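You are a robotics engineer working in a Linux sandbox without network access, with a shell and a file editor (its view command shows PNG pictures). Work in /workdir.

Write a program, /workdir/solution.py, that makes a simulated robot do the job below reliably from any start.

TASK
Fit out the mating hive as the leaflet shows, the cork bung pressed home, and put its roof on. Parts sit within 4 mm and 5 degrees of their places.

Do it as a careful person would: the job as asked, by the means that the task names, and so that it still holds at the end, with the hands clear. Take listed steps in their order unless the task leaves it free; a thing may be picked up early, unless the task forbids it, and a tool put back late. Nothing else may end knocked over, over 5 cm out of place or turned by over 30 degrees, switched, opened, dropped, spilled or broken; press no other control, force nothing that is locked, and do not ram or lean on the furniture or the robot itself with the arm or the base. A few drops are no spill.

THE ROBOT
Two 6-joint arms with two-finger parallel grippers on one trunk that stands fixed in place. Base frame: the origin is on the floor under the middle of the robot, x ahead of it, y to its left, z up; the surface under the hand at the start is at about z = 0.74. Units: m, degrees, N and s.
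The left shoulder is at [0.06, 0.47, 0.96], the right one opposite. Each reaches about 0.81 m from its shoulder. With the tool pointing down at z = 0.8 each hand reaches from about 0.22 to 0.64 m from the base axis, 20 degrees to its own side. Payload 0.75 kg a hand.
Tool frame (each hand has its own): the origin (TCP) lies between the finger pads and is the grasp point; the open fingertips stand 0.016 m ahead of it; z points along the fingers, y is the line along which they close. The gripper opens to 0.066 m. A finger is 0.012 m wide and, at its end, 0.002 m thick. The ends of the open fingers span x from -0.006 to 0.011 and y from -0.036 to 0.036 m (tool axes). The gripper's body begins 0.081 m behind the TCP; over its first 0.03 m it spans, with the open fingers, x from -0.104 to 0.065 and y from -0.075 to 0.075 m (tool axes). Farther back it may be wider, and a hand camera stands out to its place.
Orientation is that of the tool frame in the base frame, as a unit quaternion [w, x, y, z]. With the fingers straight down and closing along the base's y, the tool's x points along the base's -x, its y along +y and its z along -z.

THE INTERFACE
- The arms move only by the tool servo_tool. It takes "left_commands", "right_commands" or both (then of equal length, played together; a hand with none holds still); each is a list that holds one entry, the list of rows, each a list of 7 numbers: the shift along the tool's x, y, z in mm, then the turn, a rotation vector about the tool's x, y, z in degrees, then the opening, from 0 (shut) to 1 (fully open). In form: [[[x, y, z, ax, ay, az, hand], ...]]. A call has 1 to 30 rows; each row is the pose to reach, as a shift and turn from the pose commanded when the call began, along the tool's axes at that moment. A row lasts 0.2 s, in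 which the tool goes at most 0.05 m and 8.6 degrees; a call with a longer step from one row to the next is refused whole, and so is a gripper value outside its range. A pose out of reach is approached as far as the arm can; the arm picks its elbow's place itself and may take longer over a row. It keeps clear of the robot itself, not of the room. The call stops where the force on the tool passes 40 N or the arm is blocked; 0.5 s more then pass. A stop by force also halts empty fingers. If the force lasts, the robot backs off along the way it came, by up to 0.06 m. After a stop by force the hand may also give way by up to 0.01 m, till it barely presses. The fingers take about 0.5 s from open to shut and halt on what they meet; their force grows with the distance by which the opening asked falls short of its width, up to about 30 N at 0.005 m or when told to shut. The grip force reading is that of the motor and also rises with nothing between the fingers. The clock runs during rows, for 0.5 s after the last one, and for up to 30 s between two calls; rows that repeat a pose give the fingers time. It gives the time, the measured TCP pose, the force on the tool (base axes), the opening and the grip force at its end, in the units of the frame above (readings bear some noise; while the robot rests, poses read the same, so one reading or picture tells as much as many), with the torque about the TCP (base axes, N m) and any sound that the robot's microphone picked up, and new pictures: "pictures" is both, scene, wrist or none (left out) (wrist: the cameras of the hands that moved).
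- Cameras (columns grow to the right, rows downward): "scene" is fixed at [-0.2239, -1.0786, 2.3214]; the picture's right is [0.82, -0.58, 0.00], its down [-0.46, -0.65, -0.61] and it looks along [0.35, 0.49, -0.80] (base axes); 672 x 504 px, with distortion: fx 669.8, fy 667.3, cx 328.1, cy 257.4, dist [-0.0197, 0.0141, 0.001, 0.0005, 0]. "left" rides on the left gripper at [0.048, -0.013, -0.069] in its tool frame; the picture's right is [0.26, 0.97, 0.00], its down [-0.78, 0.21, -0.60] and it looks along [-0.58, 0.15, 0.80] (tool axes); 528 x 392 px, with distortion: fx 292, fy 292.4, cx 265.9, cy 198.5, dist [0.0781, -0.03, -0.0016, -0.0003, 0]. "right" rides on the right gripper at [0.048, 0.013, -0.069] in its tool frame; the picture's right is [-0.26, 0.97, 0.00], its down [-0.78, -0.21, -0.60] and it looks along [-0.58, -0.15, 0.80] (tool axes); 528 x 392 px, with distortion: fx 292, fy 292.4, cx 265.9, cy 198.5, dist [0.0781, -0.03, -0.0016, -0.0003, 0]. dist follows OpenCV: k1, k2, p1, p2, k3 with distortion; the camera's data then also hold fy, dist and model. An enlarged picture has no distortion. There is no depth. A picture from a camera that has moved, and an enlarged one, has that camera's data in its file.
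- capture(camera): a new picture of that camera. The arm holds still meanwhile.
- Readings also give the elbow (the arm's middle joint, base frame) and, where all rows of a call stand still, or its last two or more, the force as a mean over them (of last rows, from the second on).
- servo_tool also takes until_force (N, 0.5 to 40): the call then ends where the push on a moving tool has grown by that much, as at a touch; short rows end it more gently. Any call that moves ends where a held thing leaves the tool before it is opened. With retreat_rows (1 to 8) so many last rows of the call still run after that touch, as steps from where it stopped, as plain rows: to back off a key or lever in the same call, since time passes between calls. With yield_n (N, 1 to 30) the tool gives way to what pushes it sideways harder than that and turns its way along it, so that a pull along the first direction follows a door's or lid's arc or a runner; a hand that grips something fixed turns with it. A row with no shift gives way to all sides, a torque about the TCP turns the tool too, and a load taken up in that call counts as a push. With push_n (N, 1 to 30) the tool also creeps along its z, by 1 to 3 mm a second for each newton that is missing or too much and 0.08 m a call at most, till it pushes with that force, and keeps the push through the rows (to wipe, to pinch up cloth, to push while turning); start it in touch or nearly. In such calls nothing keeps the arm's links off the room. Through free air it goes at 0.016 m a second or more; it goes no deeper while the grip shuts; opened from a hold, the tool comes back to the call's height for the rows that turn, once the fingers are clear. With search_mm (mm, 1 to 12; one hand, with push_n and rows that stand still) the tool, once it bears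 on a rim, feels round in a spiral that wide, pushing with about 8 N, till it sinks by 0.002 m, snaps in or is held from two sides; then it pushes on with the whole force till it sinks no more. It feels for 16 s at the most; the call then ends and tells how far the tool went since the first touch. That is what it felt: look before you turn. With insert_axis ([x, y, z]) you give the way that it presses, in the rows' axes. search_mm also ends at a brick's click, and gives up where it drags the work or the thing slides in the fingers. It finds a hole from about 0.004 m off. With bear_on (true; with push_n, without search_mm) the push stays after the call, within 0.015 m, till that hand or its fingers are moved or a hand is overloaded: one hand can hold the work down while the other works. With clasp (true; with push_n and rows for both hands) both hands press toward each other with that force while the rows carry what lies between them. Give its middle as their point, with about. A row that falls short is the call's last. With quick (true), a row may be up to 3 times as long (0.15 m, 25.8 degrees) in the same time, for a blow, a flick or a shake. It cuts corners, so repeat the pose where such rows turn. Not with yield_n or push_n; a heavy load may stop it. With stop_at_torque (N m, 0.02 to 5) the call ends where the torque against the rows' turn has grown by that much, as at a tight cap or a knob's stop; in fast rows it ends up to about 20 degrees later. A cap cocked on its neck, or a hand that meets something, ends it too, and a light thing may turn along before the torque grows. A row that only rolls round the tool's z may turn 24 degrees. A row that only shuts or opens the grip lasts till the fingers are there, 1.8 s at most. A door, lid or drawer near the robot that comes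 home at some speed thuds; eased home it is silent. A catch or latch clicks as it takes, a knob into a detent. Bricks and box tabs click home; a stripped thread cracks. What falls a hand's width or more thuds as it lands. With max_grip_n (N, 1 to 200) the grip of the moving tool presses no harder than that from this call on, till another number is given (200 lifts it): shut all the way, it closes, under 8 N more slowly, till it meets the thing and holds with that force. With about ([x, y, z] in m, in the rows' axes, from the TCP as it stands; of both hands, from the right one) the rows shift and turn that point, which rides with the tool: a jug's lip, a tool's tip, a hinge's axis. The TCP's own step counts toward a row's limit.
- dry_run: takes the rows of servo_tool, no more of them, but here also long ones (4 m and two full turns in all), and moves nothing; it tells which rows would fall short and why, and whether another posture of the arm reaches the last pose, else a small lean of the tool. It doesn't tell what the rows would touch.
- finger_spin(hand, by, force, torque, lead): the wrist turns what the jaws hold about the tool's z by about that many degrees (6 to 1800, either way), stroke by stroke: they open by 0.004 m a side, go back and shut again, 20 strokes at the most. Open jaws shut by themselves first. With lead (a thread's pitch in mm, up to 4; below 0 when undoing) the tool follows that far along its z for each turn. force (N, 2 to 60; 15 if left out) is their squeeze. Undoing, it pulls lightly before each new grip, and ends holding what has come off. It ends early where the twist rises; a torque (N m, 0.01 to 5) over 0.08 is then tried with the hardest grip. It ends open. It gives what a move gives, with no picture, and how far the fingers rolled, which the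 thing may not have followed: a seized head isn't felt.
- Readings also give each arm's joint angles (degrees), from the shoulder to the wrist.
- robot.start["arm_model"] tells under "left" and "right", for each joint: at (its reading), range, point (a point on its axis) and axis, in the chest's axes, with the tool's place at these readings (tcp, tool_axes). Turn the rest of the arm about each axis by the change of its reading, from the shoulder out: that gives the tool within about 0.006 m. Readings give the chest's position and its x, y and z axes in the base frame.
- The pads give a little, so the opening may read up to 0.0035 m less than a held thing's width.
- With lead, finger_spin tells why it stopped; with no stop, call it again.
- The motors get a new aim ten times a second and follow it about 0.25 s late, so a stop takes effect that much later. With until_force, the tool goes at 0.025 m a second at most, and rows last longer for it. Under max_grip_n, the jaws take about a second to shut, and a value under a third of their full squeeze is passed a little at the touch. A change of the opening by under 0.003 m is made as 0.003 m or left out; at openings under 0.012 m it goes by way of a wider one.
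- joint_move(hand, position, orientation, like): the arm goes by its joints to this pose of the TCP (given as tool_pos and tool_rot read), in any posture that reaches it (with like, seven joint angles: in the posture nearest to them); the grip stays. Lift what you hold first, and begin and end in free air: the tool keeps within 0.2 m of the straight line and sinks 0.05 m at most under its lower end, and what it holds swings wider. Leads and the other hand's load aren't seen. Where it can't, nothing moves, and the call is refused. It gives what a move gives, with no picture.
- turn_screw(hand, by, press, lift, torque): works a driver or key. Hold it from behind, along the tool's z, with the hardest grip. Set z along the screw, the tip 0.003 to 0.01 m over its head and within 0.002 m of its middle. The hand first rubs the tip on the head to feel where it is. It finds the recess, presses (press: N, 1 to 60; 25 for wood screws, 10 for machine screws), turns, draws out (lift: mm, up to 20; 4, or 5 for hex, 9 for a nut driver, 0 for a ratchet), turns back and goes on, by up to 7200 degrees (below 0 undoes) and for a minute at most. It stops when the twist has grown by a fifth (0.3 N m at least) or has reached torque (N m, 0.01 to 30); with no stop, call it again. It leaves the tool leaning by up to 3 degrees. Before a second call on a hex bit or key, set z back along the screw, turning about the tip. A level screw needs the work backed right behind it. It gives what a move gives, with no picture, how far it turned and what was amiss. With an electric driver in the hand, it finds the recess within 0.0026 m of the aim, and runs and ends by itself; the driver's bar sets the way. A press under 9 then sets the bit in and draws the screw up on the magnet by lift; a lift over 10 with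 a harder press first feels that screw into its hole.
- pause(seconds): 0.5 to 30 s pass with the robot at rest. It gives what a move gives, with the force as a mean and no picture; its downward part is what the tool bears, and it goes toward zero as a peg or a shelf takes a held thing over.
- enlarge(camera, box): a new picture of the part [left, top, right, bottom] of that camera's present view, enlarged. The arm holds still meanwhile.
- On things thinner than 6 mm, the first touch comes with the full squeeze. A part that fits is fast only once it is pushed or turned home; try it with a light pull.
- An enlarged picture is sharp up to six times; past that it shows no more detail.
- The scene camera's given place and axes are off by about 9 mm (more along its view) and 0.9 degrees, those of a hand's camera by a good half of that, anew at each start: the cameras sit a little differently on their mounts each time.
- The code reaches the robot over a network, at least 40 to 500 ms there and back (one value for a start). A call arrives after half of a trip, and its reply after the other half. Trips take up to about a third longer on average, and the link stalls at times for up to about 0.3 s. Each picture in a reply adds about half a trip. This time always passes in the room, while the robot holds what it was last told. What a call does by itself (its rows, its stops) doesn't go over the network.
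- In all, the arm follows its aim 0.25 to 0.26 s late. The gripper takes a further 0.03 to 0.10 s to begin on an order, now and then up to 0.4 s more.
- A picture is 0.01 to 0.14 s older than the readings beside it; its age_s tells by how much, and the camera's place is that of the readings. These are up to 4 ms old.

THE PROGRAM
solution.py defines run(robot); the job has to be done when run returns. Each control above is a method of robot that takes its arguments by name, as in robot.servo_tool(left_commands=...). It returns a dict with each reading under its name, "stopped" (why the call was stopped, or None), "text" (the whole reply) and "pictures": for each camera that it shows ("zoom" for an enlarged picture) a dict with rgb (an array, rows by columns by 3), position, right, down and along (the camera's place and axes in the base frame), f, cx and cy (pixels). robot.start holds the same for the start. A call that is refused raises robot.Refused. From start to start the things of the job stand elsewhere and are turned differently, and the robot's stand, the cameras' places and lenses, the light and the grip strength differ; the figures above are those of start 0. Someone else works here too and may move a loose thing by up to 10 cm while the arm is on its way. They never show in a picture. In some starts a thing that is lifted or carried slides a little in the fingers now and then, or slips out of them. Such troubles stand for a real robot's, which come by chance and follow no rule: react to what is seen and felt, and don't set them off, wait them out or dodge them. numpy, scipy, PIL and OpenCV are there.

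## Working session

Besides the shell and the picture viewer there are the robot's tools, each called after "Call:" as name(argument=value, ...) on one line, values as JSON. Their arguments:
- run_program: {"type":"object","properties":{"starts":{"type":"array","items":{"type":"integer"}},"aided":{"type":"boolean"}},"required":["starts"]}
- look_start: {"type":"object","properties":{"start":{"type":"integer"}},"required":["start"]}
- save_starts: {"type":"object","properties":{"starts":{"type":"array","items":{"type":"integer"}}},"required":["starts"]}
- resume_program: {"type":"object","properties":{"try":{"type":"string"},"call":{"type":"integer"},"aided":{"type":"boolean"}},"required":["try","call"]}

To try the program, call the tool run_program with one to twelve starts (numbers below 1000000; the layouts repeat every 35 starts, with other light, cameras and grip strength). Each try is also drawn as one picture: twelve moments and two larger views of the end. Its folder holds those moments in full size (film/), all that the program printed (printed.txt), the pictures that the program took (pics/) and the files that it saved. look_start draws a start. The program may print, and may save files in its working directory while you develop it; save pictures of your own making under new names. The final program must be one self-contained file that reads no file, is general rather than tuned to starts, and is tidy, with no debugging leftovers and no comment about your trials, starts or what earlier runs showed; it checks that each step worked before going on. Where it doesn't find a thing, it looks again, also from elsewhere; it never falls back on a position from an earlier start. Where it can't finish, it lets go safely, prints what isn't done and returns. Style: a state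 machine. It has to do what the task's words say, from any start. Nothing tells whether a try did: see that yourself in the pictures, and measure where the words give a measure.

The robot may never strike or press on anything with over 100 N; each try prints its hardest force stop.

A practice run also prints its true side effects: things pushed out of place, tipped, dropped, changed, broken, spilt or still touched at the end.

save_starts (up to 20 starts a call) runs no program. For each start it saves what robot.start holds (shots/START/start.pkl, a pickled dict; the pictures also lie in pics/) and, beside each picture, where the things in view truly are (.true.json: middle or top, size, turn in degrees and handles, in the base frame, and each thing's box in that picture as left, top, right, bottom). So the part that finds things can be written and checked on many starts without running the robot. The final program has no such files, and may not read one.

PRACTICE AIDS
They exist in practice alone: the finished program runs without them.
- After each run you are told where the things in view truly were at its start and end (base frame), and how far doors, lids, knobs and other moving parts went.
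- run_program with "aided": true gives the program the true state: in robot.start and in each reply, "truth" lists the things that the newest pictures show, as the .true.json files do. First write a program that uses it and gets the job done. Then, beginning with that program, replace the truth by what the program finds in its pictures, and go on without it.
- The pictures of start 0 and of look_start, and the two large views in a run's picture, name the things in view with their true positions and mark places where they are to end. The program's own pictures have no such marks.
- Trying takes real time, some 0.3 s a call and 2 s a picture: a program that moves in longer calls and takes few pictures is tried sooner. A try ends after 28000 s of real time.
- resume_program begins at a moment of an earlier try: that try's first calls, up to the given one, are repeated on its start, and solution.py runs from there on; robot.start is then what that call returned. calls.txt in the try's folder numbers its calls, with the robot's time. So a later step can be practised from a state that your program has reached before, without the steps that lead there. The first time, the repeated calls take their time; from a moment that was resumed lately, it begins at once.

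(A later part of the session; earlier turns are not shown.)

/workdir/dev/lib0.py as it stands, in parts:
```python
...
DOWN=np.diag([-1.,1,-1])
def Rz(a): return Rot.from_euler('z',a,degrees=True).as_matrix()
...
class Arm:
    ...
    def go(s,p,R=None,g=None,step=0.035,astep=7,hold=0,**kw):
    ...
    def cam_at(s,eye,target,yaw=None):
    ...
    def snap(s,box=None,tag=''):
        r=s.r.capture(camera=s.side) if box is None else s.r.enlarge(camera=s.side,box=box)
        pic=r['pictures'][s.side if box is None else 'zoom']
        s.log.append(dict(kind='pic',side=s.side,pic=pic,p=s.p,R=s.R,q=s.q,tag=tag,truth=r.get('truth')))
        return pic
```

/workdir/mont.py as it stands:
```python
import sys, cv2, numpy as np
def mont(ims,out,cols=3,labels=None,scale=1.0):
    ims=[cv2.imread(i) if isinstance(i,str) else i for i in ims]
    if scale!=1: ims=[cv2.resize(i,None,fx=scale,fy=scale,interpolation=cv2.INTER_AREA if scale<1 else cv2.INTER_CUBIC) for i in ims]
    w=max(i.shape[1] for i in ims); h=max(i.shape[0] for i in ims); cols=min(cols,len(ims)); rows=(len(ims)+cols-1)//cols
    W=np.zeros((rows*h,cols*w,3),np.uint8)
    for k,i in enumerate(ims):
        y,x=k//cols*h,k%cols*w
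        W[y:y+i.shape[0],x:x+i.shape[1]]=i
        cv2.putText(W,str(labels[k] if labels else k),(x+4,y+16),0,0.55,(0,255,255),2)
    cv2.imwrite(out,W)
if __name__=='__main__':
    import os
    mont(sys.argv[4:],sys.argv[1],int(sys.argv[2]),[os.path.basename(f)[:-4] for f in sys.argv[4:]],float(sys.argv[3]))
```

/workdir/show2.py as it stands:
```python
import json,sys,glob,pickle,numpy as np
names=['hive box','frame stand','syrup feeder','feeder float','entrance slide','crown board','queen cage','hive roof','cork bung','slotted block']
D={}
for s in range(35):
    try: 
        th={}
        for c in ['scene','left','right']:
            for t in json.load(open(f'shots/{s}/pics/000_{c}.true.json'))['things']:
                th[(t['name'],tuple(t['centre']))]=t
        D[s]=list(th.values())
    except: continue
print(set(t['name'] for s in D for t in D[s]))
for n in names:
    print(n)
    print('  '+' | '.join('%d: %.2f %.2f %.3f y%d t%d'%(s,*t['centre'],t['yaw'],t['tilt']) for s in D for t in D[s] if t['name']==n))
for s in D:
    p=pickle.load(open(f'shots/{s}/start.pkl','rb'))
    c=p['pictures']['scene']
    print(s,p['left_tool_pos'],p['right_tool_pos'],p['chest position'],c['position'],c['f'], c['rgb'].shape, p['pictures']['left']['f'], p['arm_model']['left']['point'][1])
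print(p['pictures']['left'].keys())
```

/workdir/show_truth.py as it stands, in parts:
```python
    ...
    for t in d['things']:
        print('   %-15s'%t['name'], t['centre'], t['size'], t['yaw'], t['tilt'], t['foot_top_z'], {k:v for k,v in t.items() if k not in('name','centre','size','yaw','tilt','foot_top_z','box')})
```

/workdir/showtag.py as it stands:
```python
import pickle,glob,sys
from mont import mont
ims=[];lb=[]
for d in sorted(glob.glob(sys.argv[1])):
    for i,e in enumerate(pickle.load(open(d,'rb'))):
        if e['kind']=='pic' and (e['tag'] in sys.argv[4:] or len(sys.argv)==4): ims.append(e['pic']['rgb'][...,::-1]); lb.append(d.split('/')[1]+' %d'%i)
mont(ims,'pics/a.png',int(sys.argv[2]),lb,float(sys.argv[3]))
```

View /workdir/pics/a.png

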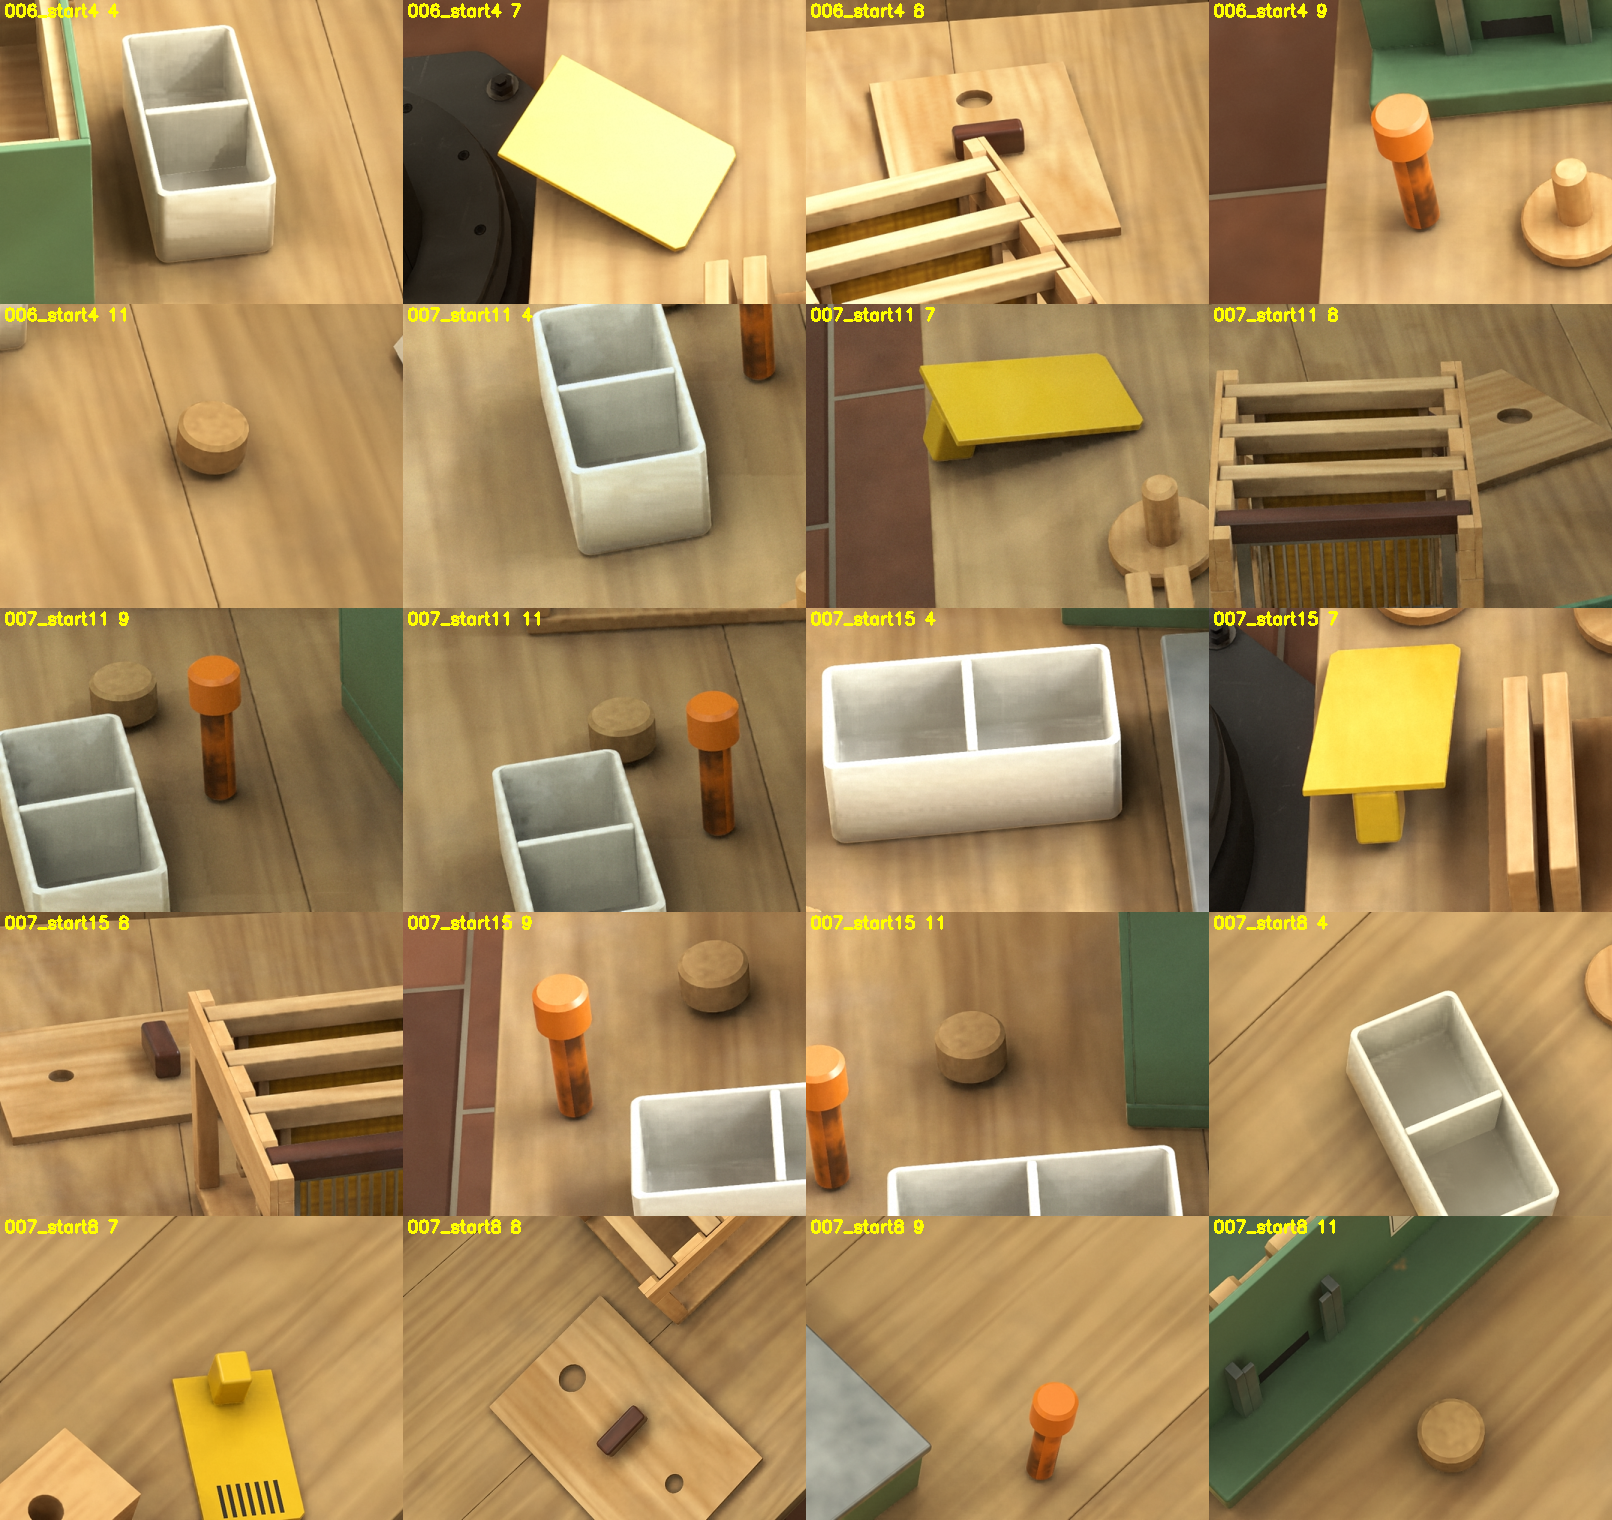

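```bash
cd /workdir; ls -l --time-style=full-iso runs/007*/log.pkl runs/006*/log.pkl| cut -c25-
cat > dev/vis.py <<'EOF'
import numpy as np, cv2
from scipy.spatial import ConvexHull
from scipy.spatial.transform import Rotation as Rot

def pose(p=(0,0,0),R=np.eye(3)):
    T=np.eye(4); T[:3,:3]=R; T[:3,3]=p; return T
def rot(axis,deg): return Rot.from_euler(axis,deg,degrees=True).as_matrix()
def inv(T): return pose(-T[:3,:3].T@T[:3,3],T[:3,:3].T)
def ap(T,P): return np.asarray(P)@T[:3,:3].T+T[:3,3]
def exp6(v): return pose(v[:3],Rot.from_rotvec(v[3:]).as_matrix())
def log6(T): return np.r_[T[:3,3],Rot.from_matrix(T[:3,:3]).as_rotvec()]
def block(x0,x1,y0,y1,z0,z1): return np.array([(x,y,z) for x in(x0,x1) for y in(y0,y1) for z in(z0,z1)],float)
def ring(r,z,x=0,y=0,n=32):
    a=np.arange(n)*2*np.pi/n
    return np.c_[x+r*np.cos(a),y+r*np.sin(a),np.full(n,z)]
def drum(*rz): return np.vstack([ring(r,z) for r,z in rz])
def slab(poly,axis,a,b): return np.array([np.insert(np.array(p,float),axis,w) for w in(a,b) for p in poly])

class Shape:
    """solids: list of (points mm, paint); marks: list of (closed polyline mm, normal)"""
    def __init__(s,solids,marks=(),gap=3.0):
        V=[];planes=[];first=[];E=[];n0=0
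        for k,(pts,paint) in enumerate(solids):
            h=ConvexHull(pts); eq=h.equations
            first.append(sum(map(len,planes))); planes.append(np.unique(eq.round(5),axis=0))
            for f,(tri,nb) in enumerate(zip(h.simplices,h.neighbors)):
                for m,g in enumerate(nb):
                    if g>f and eq[f,:3]@eq[g,:3]<.9999:
                        i,j=np.delete(tri,m); E.append((n0+i,n0+j,k,*eq[f,:3],*eq[g,:3]))
            V.append(pts); n0+=len(pts)
        for pts,n in marks:
            for i in range(len(pts)): E.append((n0+i,n0+(i+1)%len(pts),-1,*n,*n))
            V.append(pts); n0+=len(pts)
        s.V=V=np.vstack(V); E=np.array(E); s.planes=np.vstack(planes); s.first=np.array(first)
        I,J=E[:,0].astype(int),E[:,1].astype(int)
        ln=np.linalg.norm(V[J]-V[I],axis=1); cnt=np.maximum(1,np.round(ln/gap)).astype(int)
        e=np.repeat(np.arange(len(E)),cnt); t=np.concatenate([(np.arange(c)+.5)/c for c in cnt])
        P=V[I[e]]+t[:,None]*(V[J[e]]-V[I[e]]); N1,N2=E[e,3:6],E[e,6:9]; sol=E[e,2].astype(int)
        paints=np.array([p for _,p in solids]+['mark'])
        def owner(Q):
            d=np.maximum.reduceat(Q@s.planes[:,:3].T+s.planes[:,3],s.first,axis=1)
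            d[np.arange(len(Q))[sol>=0],sol[sol>=0]]=1
            return np.where(d.min(1)<0,d.argmin(1),-2)
        a,b,c=owner(P+.15*(N1+N2)),owner(P+.15*(N1-N2)),owner(P+.15*(N2-N1))
        same=lambda o:(o>=0)&(paints[np.maximum(o,0)]==paints[sol])
        seam=(a<0)&(same(b)^same(c))&((b<0)|(c<0))
        keep=(sol<0)|~(seam|((b>=0)&(c>=0)))
        s.I,s.J,s.t=I[e][keep],J[e][keep],t[keep]
        s.P=P[keep]; s.T=((V[J]-V[I])/ln[:,None])[e][keep]; s.N1,s.N2=N1[keep],N2[keep]
        s.smooth=((s.N1*s.N2).sum(1)>.94)&(sol[keep]>=0); s.paint=paints[sol][keep]; s.len=(ln/cnt)[e][keep]; s.sol=sol[keep]
    def blocks(s,P,eye):
        n,d=s.planes[:,:3],s.planes[:,3]
        D=eye-P; L=np.linalg.norm(D,axis=1,keepdims=True); D=D/L
        h=P@n.T+d+.1; v=D@n.T; v[np.abs(v)<1e-9]=1e-9; t=-h/v
        t0=np.maximum.reduceat(np.where(v<0,t,.3),s.first,axis=1); t1=np.minimum.reduceat(np.where(v>0,t,L),s.first,axis=1)
        return (np.maximum(t0,.3)<t1).any(1)
    def seen(s,eye):
        D=eye-s.P; f1,f2=(D*s.N1).sum(1)>0,(D*s.N2).sum(1)>0
        i=np.flatnonzero(np.where(s.smooth,f1^f2,f1|f2))
        return i[~s.blocks(s.P[i],eye)]

class View:
    def __init__(s,pic):
        rgb=pic['rgb']; s.f,s.c=pic['f'],np.array([pic['cx'],pic['cy']])
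        if 'dist' in pic:
            K=np.array([[pic['f'],0,pic['cx']],[0,pic['fy'],pic['cy']],[0,0,1]]); K2=K.copy(); K2[1,1]=s.f
            m=cv2.initUndistortRectifyMap(K,np.array(pic['dist'],float),None,K2,rgb.shape[1::-1],cv2.CV_32FC1)
            rgb=cv2.remap(rgb,*m,cv2.INTER_CUBIC,borderMode=cv2.BORDER_REPLICATE)
        s.rgb=rgb; s.h,s.w=rgb.shape[:2]
        s.T=pose(np.array(pic['position'])*1000,Rot.from_matrix(np.c_[pic['right'],pic['down'],pic['along']]).as_matrix())
        g=np.log(cv2.GaussianBlur(rgb.astype(np.float32),(0,0),.8)+25)
        s.img=np.dstack([g.mean(2),(g[...,0]-g[...,1])*1.2,(g[...,1]-g[...,2])*.8])
    def px(s,Pc): return s.c+s.f*Pc[...,:2]/Pc[...,2:]
    def normals(s,Pc,Tc):
        t=Tc[:,:2]-Pc[:,:2]*Tc[:,2:]/Pc[:,2:]; l=np.linalg.norm(t,axis=1)+1e-9
        return np.c_[-t[:,1],t[:,0]]/l[:,None],l
    def search(s,uv,n,L,sig):
        k=np.arange(-L-1,L+2,1.0); tg=n[:,::-1]*[1,-1]; prof=0
        for o in(-1.5,0,1.5):
            q=(uv+o*tg)[:,None]+k[None,:,None]*n[:,None]
            prof=prof+cv2.remap(s.img,q[...,0].astype(np.float32),q[...,1].astype(np.float32),cv2.INTER_LINEAR,borderMode=cv2.BORDER_REPLICATE)/3
        g=np.linalg.norm(prof[:,2:]-prof[:,:-2],axis=2)/2; k=k[1:-1]
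        pk=(g[:,1:-1]>=g[:,2:])&(g[:,1:-1]>g[:,:-2]); gm=g[:,1:-1]
        sc=pk*gm/(gm+.03)*np.exp(-.5*(k[1:-1]/sig)**2); j=sc.argmax(1); r=np.arange(len(j))
        a,b,c=g[r,j],g[r,j+1],g[r,j+2]
        return k[j+1]+np.clip(.5*(a-c)/(a-2*b+c-1e-9),-.5,.5),b*pk[r,j]
def visible(v,sh,M,occ=()):
    i=sh.seen(inv(M)[:3,3]); Pc=ap(M,sh.P[i]); uv=v.px(Pc)
    ok=(Pc[:,2]>20)&(uv>3).all(1)&(uv<[v.w-4,v.h-4]).all(1)
    for s2,M2 in occ: ok&=~s2.blocks(ap(inv(M2),Pc),inv(M2)[:3,3])
    return i[ok]
def jac(v,M,P,n):
    Pc=ap(M,P); g=np.c_[n,-(n*Pc[:,:2]).sum(1)/Pc[:,2]]*v.f/Pc[:,2:]; g=g@M[:3,:3]
    return np.c_[g,np.cross(P,g)]
def shift_search(v,sh,M,R):
    i=visible(v,sh,M); Pc=ap(M,sh.P[i]); uv=v.px(Pc); n,l=v.normals(Pc,sh.T[i]@M[:3,:3].T)
    im=cv2.GaussianBlur(v.img,(0,0),1.5); gx,gy=cv2.Sobel(im,-1,1,0)/8,cv2.Sobel(im,-1,0,1)/8
    b=np.round(np.arctan2(n[:,1],n[:,0])/np.pi*8).astype(int)%8; S=np.zeros((2*R+1,2*R+1))
    for k in range(8):
        c,s_=np.cos(k*np.pi/8),np.sin(k*np.pi/8)
        a=np.linalg.norm(c*gx+s_*gy,axis=2); t=np.linalg.norm(-s_*gx+c*gy,axis=2); m=np.pad((a-t)/(np.hypot(a,t)+.02),R)
        for (u,w),ll in zip(np.round(uv[b==k]).astype(int),(l*sh.len[i])[b==k]): S+=ll*m[w:w+2*R+1,u:u+2*R+1]
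    w,u=np.unravel_index(S.argmax(),S.shape); c=uv.mean(0)
    a=np.r_[(c-v.c)/v.f,1]; b=np.r_[(c+[u-R,w-R]-v.c)/v.f,1]
    return pose(R=Rot.align_vectors([b],[a])[0].as_matrix())@M
def fit(v,sh,M,sched=(8,6,4,3,2,1.5,1.5),prior=(30,30,30,.1,.1,.1),occ=()):
    M0=M; W=np.diag(1/np.array(prior,float)**2)
    for sig in sched:
        i=visible(v,sh,M,occ)
        if len(i)<6: return M,0,None
        Pc=ap(M,sh.P[i]); n,l=v.normals(Pc,sh.T[i]@M[:3,:3].T)
        d,g=v.search(v.px(Pc),n,int(2*sig+2),sig); J=jac(v,M,sh.P[i],n); w0=g/(g+.03)*l*sh.len[i]/10; x=np.zeros(6); e=log6(inv(M0)@M)
        for _ in range(4):
            r=d-J@x; w=w0/(1+(r/(sig*.5))**2)**2; H=J.T@(J*w[:,None])
            x=np.linalg.solve(H+W,J.T@(w*d)-W@e)
        M=M@exp6(x)
    return M,float(((np.abs(r)<1)*(g>.015)*l*sh.len[i]).sum()/(l*sh.len[i]).sum()),H
def draw(v,items,scale=1,img=None):
    im=cv2.resize(np.ascontiguousarray(v.rgb[...,::-1]),None,fx=scale,fy=scale,interpolation=cv2.INTER_CUBIC) if img is None else img
    for k,(sh,M) in enumerate(items):
        i=visible(v,sh,M,[o for j,o in enumerate(items) if j!=k])
        for u in v.px(ap(M,sh.P[i])): cv2.circle(im,tuple(np.round(((u+.5)*scale-.5)*16).astype(int)),12,[(255,0,255),(255,60,0),(0,0,255)][k%3],-1,cv2.LINE_AA,4)
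    return im
def calib(builder,par,free,views,iters=6,sig=(4,3,2,2,1.5,1.5),reg=.3):
    """views: list of [View,M]; refines par[free] and poses"""
    for it in range(iters):
        sh=Shape(*builder(par)); dV=[]
        for k in free:
            p2=dict(par); p2[k]+=.01; so,ma=builder(p2)
            dV.append((np.vstack([a for a,_ in so]+[a for a,_ in ma])-sh.V)/.01)
        dV=np.array(dV); A=[];D=[];W0=[]; nv=len(views)
        for m,(v,M) in enumerate(views):
            i=visible(v,sh,M); Pc=ap(M,sh.P[i]); n,l=v.normals(Pc,sh.T[i]@M[:3,:3].T); s=sig[min(it,len(sig)-1)]
            d,g=v.search(v.px(Pc),n,int(2*s+2),s); J=jac(v,M,sh.P[i],n); t=sh.t[i][None,:,None]
            Jp=((dV[:,sh.I[i]]*(1-t)+dV[:,sh.J[i]]*t)*J[None,:,:3]).sum(2).T
            a=np.zeros((len(i),len(free)+6*nv)); a[:,:len(free)]=Jp; a[:,len(free)+6*m:len(free)+6*m+6]=J
            A.append(a);D.append(d);W0.append(g/(g+.03)*l*sh.len[i]/10)
        A=np.vstack(A);D=np.concatenate(D);W0=np.concatenate(W0); x=np.zeros(A.shape[1])
        R=np.diag(np.r_[np.full(len(free),reg),np.tile([1e-3]*3+[100]*3,nv)])
        for _ in range(6):
            r=D-A@x; w=W0/(1+(r/(s*.5))**2)**2; H=A.T@(A*w[:,None])+R; x=np.linalg.solve(H,A.T@(w*D))
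        for k,dx in zip(free,x): par[k]+=dx
        for m in range(nv): views[m][1]=views[m][1]@exp6(x[len(free)+6*m:len(free)+6*m+6])
    sd=np.sqrt(np.diag(np.linalg.inv(H)))
    print(' '.join('%s=%.1f(%.1f)'%(k,par[k],e) for k,e in zip(free,sd)),'inl %.2f'%(W0[np.abs(r)<1].sum()/W0.sum()))
    return par
def truth_pose(t,off=(0,0,0)):
    return pose([t['centre'][0]*1000,t['centre'][1]*1000,t['foot_top_z'][0]*1000],rot('z',t['yaw']))@pose(off)
EOF
cat > dev/geo.py <<'EOF'
from vis import *
UP=(0,0,1)
def rect(x0,x1,y0,y1,axis,w): return np.array([np.insert(np.array(p,float),axis,w) for p in((x0,y0),(x1,y0),(x1,y1),(x0,y1))])
BOX=dict(X=108,Y=69.5,H=131,sh=4,F=10,land=30,lin=8,Hl=126,Hn=114,n0=-80,n1=-47,n2=-14,n3=22,nw=9.5,nw3=9.5,ch=3,px0=33,px1=37,pz=90,shelf=70,
         g=2.5,gw=4,gd=5,gz=108,rx=-47,ro=31,ri=20,rm=25.5,rd=8,rz=55,rz2=60,lx0=20,lx1=66,lz0=45,lz1=90,ex=15,ez=20)
def box(p):
    globals().update(p); xi,yi=X-sh,Y-sh; xl,yl=xi-lin,yi-lin
    S=[(block(-X,X,-Y-land,Y,0,F),'green')]
    for s in(-1,1):
        S+=[(block(-X,X,s*yi,s*Y,F,H),'green'),(block(s*xi,s*X,-yi,yi,F,H),'green'),(block(s*xl,s*xi,-yl,yl,F,Hl),'wood'),(block(-xi,xi,s*yl,s*yi,F,Hn),'wood')]
        e=[-xi,n0-nw,n0+nw,n1-nw,n1+nw,n2-nw,n2+nw,n3-nw3,n3+nw3,xi]
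        for k in range(5):
            a,b=e[2*k],e[2*k+1]
            S.append((slab([(a,Hn),(b,Hn)]+([(b,Hl-ch),(b-ch,Hl)] if k<4 else [(b,Hl)])+([(a+ch,Hl),(a,Hl-ch)] if k else [(a,Hl)]),1,s*yl,s*yi),'wood'))
        for u in(-1,1): S.append((slab([(n3+u*g,F),(n3+u*(g+gw),F),(n3+u*(g+gw),gz),(n3+u*g,gz-7)],1,s*(yl-gd),s*yl),'wood'))
        S+=[(block(rx+s*rm,rx+s*ro,-Y-rd,-Y,F,rz2),'grey'),(block(rx+s*ri,rx+s*rm,-Y-rd,-Y-4,F,rz),'grey')]
    S+=[(block(px0,px1,-yl,yl,shelf-5,pz),'wood'),(block(px1,xl,-yl,yl,shelf-5,shelf),'wood')]
    return S,[(rect(lx0,lx1,lz0,lz1,1,-Y),(0,-1,0)),(rect(rx-ex,rx+ex,F,ez,1,-Y),(0,-1,0))]
EOF
cat > dev/c1.py <<'EOF'
import sys,glob,pickle; sys.path[:0]=['dev','.']
from geo import *; from mont import mont
import geo
views=[]; S=Shape(*box(BOX))
for d in sorted(glob.glob('runs/00[67]*/log.pkl')):
    for e in pickle.load(open(d,'rb')):
        if e['kind']=='pic' and e['tag']=='hive box':
            v=View(e['pic']); M=inv(v.T)@truth_pose(e['thing'],(0,15,0)); M=shift_search(v,S,M,70); M,sc,_=fit(v,S,M); views.append([v,M]); print(sc)
par=calib(box,dict(BOX),[k for k in BOX if k not in('X',)],views,10,(8,6,5,4,3,2,2,1.5))
S=Shape(*box(par))
mont([draw(v,[(S,M)],1.5) for v,M in views],'pics/a.png',2)
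EOF
time python3 dev/c1.py
```

```text
 10210974 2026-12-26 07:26:39.566315619 +0000 runs/006_start4/log.pkl
 10210983 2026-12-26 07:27:50.098312451 +0000 runs/007_start11/log.pkl
 10210718 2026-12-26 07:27:53.330312306 +0000 runs/007_start15/log.pkl
 10210846 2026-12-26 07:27:52.478312345 +0000 runs/007_start8/log.pkl
0.5220891073385844
0.49040825680332323
0.618507886042941
0.6904547158102373
Y=69.4(0.1) H=129.6(0.2) sh=3.7(0.1) F=11.6(0.2) land=30.3(0.1) lin=8.2(0.1) Hl=123.9(0.2) Hn=110.8(0.2) n0=-79.2(0.2) n1=-45.1(0.2) n2=-11.0(0.2) n3=23.0(0.1) nw=8.9(0.1) nw3=8.9(0.2) ch=2.6(0.1) px0=35.0(0.1) px1=38.9(0.1) pz=90.6(0.2) shelf=74.5(0.3) g=2.4(0.1) gw=5.1(0.1) gd=5.4(0.1) gz=107.5(0.5) rx=-45.1(0.1) ro=31.0(0.1) ri=19.9(0.1) rm=25.5(0.8) rd=7.5(0.2) rz=61.6(0.9) rz2=61.4(0.6) lx0=22.6(0.3) lx1=68.5(0.3) lz0=45.4(0.3) lz1=91.1(0.3) ex=15.1(0.4) ez=24.3(0.3) inl 0.88
real	0m5.276s
user	0m8.267s
sys	0m0.309s
```

View /workdir/pics/a.png

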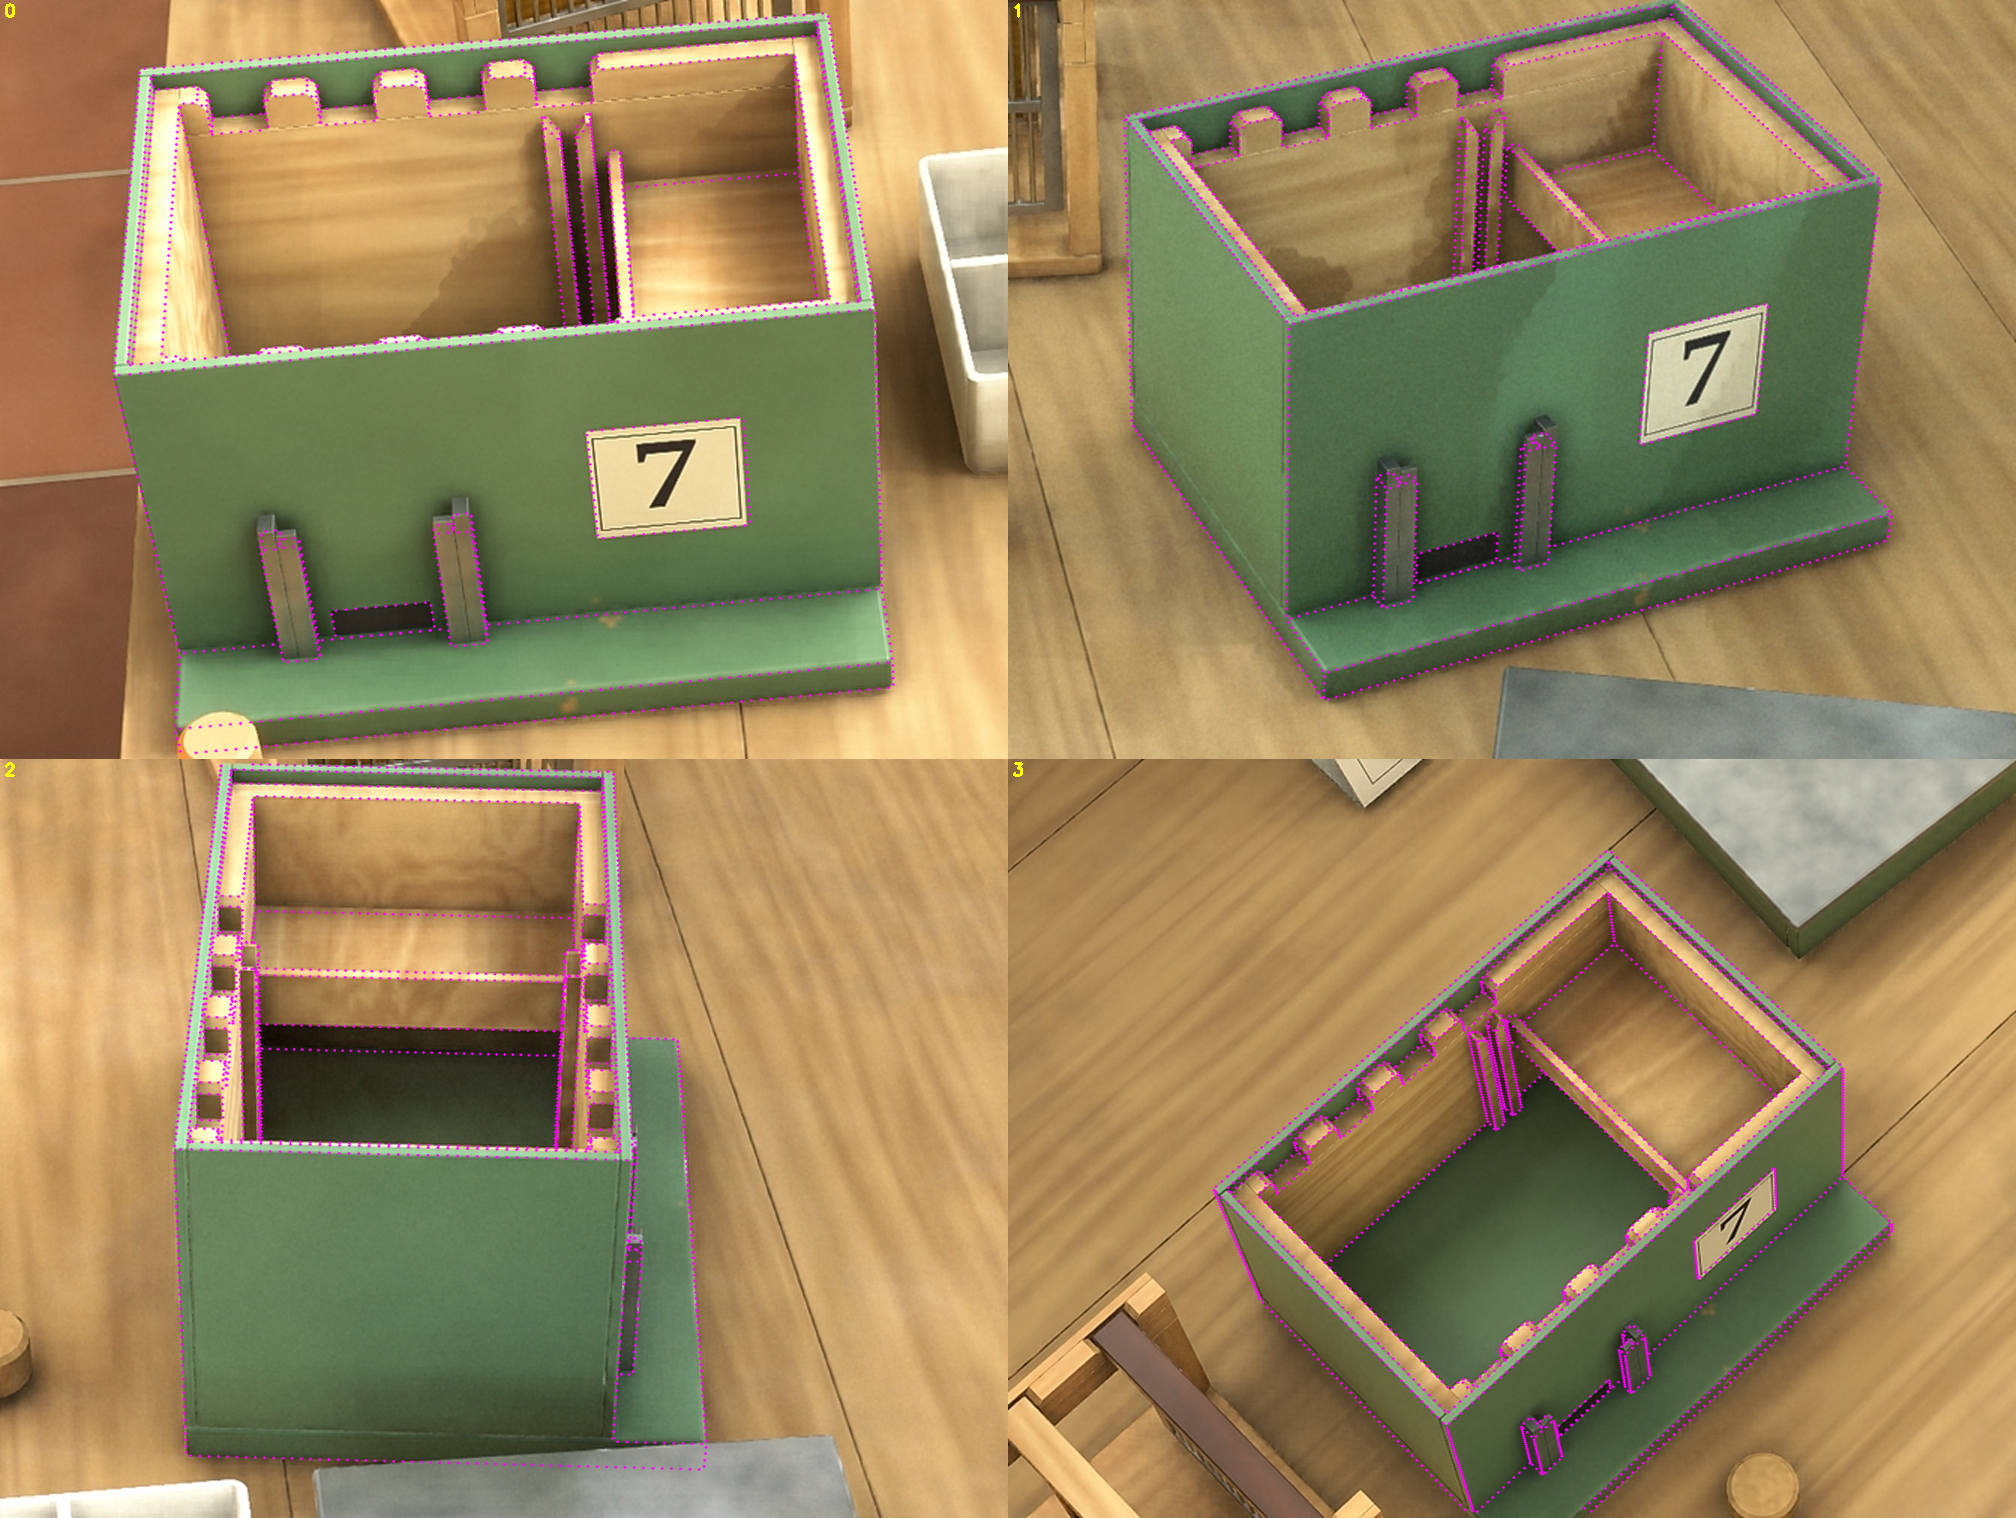

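```bash
cd /workdir
cat > dev/e4.py <<'EOF'
import time
def run(robot):
    log=[]; L=Arm(robot,'left',log); R=Arm(robot,'right',log); t0=time.time()
    B=np.array([0.417,-0.085,0.85])
    L.go([0.25,0.45,1.1])
    rng=np.random.default_rng(1)
    for az,el,d in [(45,55,.28),(45,70,.25),(45,45,.22),(90,55,.28),(90,70,.22),(130,55,.25),(160,60,.25),(90,40,.25),(45,60,.2),(0,55,.25),(-30,60,.24),(0,75,.22),(0,45,.25),(45,55,.28),(45,80,.3),(45,55,.28)]:
        u=np.array([np.cos(np.radians(az))*np.cos(np.radians(el)),np.sin(np.radians(az))*np.cos(np.radians(el)),-np.sin(np.radians(el))])
        p,Ro=R.cam_at(B-u*d,B+[u[0]*.04,u[1]*.04,0.0]); R.go(p,Ro); R.snap(tag='box')
    t1=time.time()
    p,Ro=R.cam_at(np.array([0.372,-0.30,0.93]),[0.372,-0.155,0.81]); R.go(p,Ro); R.snap(tag='box'); R.snap([180,110,350,238],tag='rail')
    p0=np.array([0.42,-0.12,0.97]); R.go(p0,Rz(45)@DOWN); R.snap(tag='box')
    t2=time.time()
    for ax in range(3):
        for k in [1,2,3,4,5,6,8,10,9,8,7,6,5,4,2,0]:
            R.go(p0+np.eye(3)[ax]*k/1000)
            if k in(5,10,0): R.snap(tag='box')
    t3=time.time()
    for k in range(3):
        r=robot.pause(seconds=2); log.append(dict(kind='pause',r=r))
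    t4=time.time()
    R.go([0.417,-0.1465,0.93],DOWN,g=0.6); R.snap(tag='box')
    R.go([0.417,-0.1465,0.865],DOWN,step=.01); R.go(R.cp,g=0,hold=4); R.snap(tag='grip')
    for k in range(1,6): R.go([0.417,-0.1465,0.865+.008*k],hold=3)
    log.append(dict(kind='pic',side='scene',pic=robot.capture(camera='scene')['pictures']['scene'],tag='grip'))
    R.go([0.487,-0.1465,0.89],step=.01); R.go([0.487,-0.1465,0.865],step=.01);R.go(R.cp,g=.6,hold=4);R.go([0.487,-0.1465,0.97]); R.snap(tag='grip')
    print(t1-t0,t2-t1,t3-t2,t4-t3)
    pickle.dump(log,open('log.pkl','wb'))
EOF
cat dev/lib0.py dev/e4.py > solution.py
```

```text
(no output)
```

Call:
run_program(starts=[4,39], aided=true)

```text
start 4: the program ran to its end; ended at 141 s after 117 calls; force stops 0; side effects: none; picture: runs/008_start4/film.png
truly, at the start (base frame, m): hive box middle [0.417, -0.096, 0.805], turned 0.0 degrees; comb frame middle [0.426, 0.235, 0.814], turned -74.0 degrees; comb frame middle [0.44, 0.187, 0.814], turned -74.0 degrees; comb frame middle [0.454, 0.139, 0.814], turned -74.0 degrees; queen excluder middle [0.469, 0.091, 0.809], turned -74.0 degrees; syrup feeder middle [0.585, -0.039, 0.762], turned -179.0 degrees; feeder float middle [0.393, -0.243, 0.758], turned 89.0 degrees; feeder float middle [0.471, -0.281, 0.758], turned 8.0 degrees; entrance slide middle [0.324, -0.349, 0.744], turned -118.0 degrees; crown board middle [0.493, 0.463, 0.752], turned 95.0 degrees; queen cage middle [0.331, -0.231, 0.773], turned -42.0 degrees; hive roof middle [0.627, -0.406, 0.771], turned 81.0 degrees; cork bung middle [0.68, -0.169, 0.751], turned 99.0 degrees; frame stand middle [0.447, 0.163, 0.802], turned -74.0 degrees; slotted block middle [0.405, -0.455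, 0.757], turned -90.0 degrees
truly, at the end (base frame, m): hive box middle [0.482, -0.092, 0.805], turned 2.0 degrees; comb frame middle [0.426, 0.235, 0.814], turned -74.0 degrees; comb frame middle [0.44, 0.187, 0.814], turned -74.0 degrees; comb frame middle [0.454, 0.139, 0.814], turned -74.0 degrees; queen excluder middle [0.469, 0.091, 0.809], turned -74.0 degrees; syrup feeder middle [0.617, -0.038, 0.762], turned -178.0 degrees; feeder float middle [0.393, -0.243, 0.758], turned 89.0 degrees; feeder float middle [0.471, -0.281, 0.758], turned 8.0 degrees; entrance slide middle [0.324, -0.349, 0.744], turned -118.0 degrees; crown board middle [0.493, 0.463, 0.752], turned 95.0 degrees; queen cage middle [0.331, -0.231, 0.773], turned -42.0 degrees; hive roof middle [0.627, -0.406, 0.771], turned 81.0 degrees; cork bung middle [0.68, -0.169, 0.751], turned 99.0 degrees; frame stand middle [0.447, 0.163, 0.802], turned -74.0 degrees; slotted block middle [0.405, -0.455, 0.757], turned -90.0 degrees
53.357954263687134 8.668292760848999 67.13583970069885 8.042065143585205

start 39: the program ran to its end; ended at 109 s after 117 calls; force stops 0; side effects: none; picture: runs/008_start39/film.png
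truly, at the start (base frame, m): hive box middle [0.417, -0.096, 0.805], turned 0.0 degrees; comb frame middle [0.426, 0.235, 0.814], turned -74.0 degrees; comb frame middle [0.44, 0.187, 0.814], turned -74.0 degrees; comb frame middle [0.454, 0.139, 0.814], turned -74.0 degrees; queen excluder middle [0.469, 0.091, 0.809], turned -74.0 degrees; syrup feeder middle [0.585, -0.039, 0.762], turned -179.0 degrees; feeder float middle [0.393, -0.243, 0.758], turned 89.0 degrees; feeder float middle [0.471, -0.281, 0.758], turned 8.0 degrees; entrance slide middle [0.323, -0.349, 0.744], turned -118.0 degrees; crown board middle [0.493, 0.463, 0.752], turned 95.0 degrees; queen cage middle [0.331, -0.232, 0.773], turned -42.0 degrees; hive roof middle [0.627, -0.406, 0.771], turned 81.0 degrees; cork bung middle [0.68, -0.169, 0.751], turned 99.0 degrees; frame stand middle [0.447, 0.163, 0.802], turned -74.0 degrees; slotted block middle [0.405, -0.455, 0.757], turned -90.0 degrees
truly, at the end (base frame, m): hive box middle [0.481, -0.092, 0.805], turned 2.0 degrees; comb frame middle [0.426, 0.235, 0.814], turned -74.0 degrees; comb frame middle [0.44, 0.187, 0.814], turned -74.0 degrees; comb frame middle [0.454, 0.139, 0.814], turned -74.0 degrees; queen excluder middle [0.469, 0.091, 0.809], turned -74.0 degrees; syrup feeder middle [0.616, -0.038, 0.762], turned -179.0 degrees; feeder float middle [0.393, -0.243, 0.758], turned 89.0 degrees; feeder float middle [0.471, -0.281, 0.758], turned 8.0 degrees; entrance slide middle [0.323, -0.349, 0.744], turned -118.0 degrees; crown board middle [0.493, 0.463, 0.752], turned 95.0 degrees; queen cage middle [0.331, -0.232, 0.773], turned -42.0 degrees; hive roof middle [0.627, -0.406, 0.771], turned 81.0 degrees;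 cork bung middle [0.68, -0.169, 0.751], turned 99.0 degrees; frame stand middle [0.447, 0.163, 0.802], turned -74.0 degrees; slotted block middle [0.405, -0.455, 0.757], turned -90.0 degrees
48.00618767738342 7.642523288726807 54.83939242362976 7.18505597114563
```

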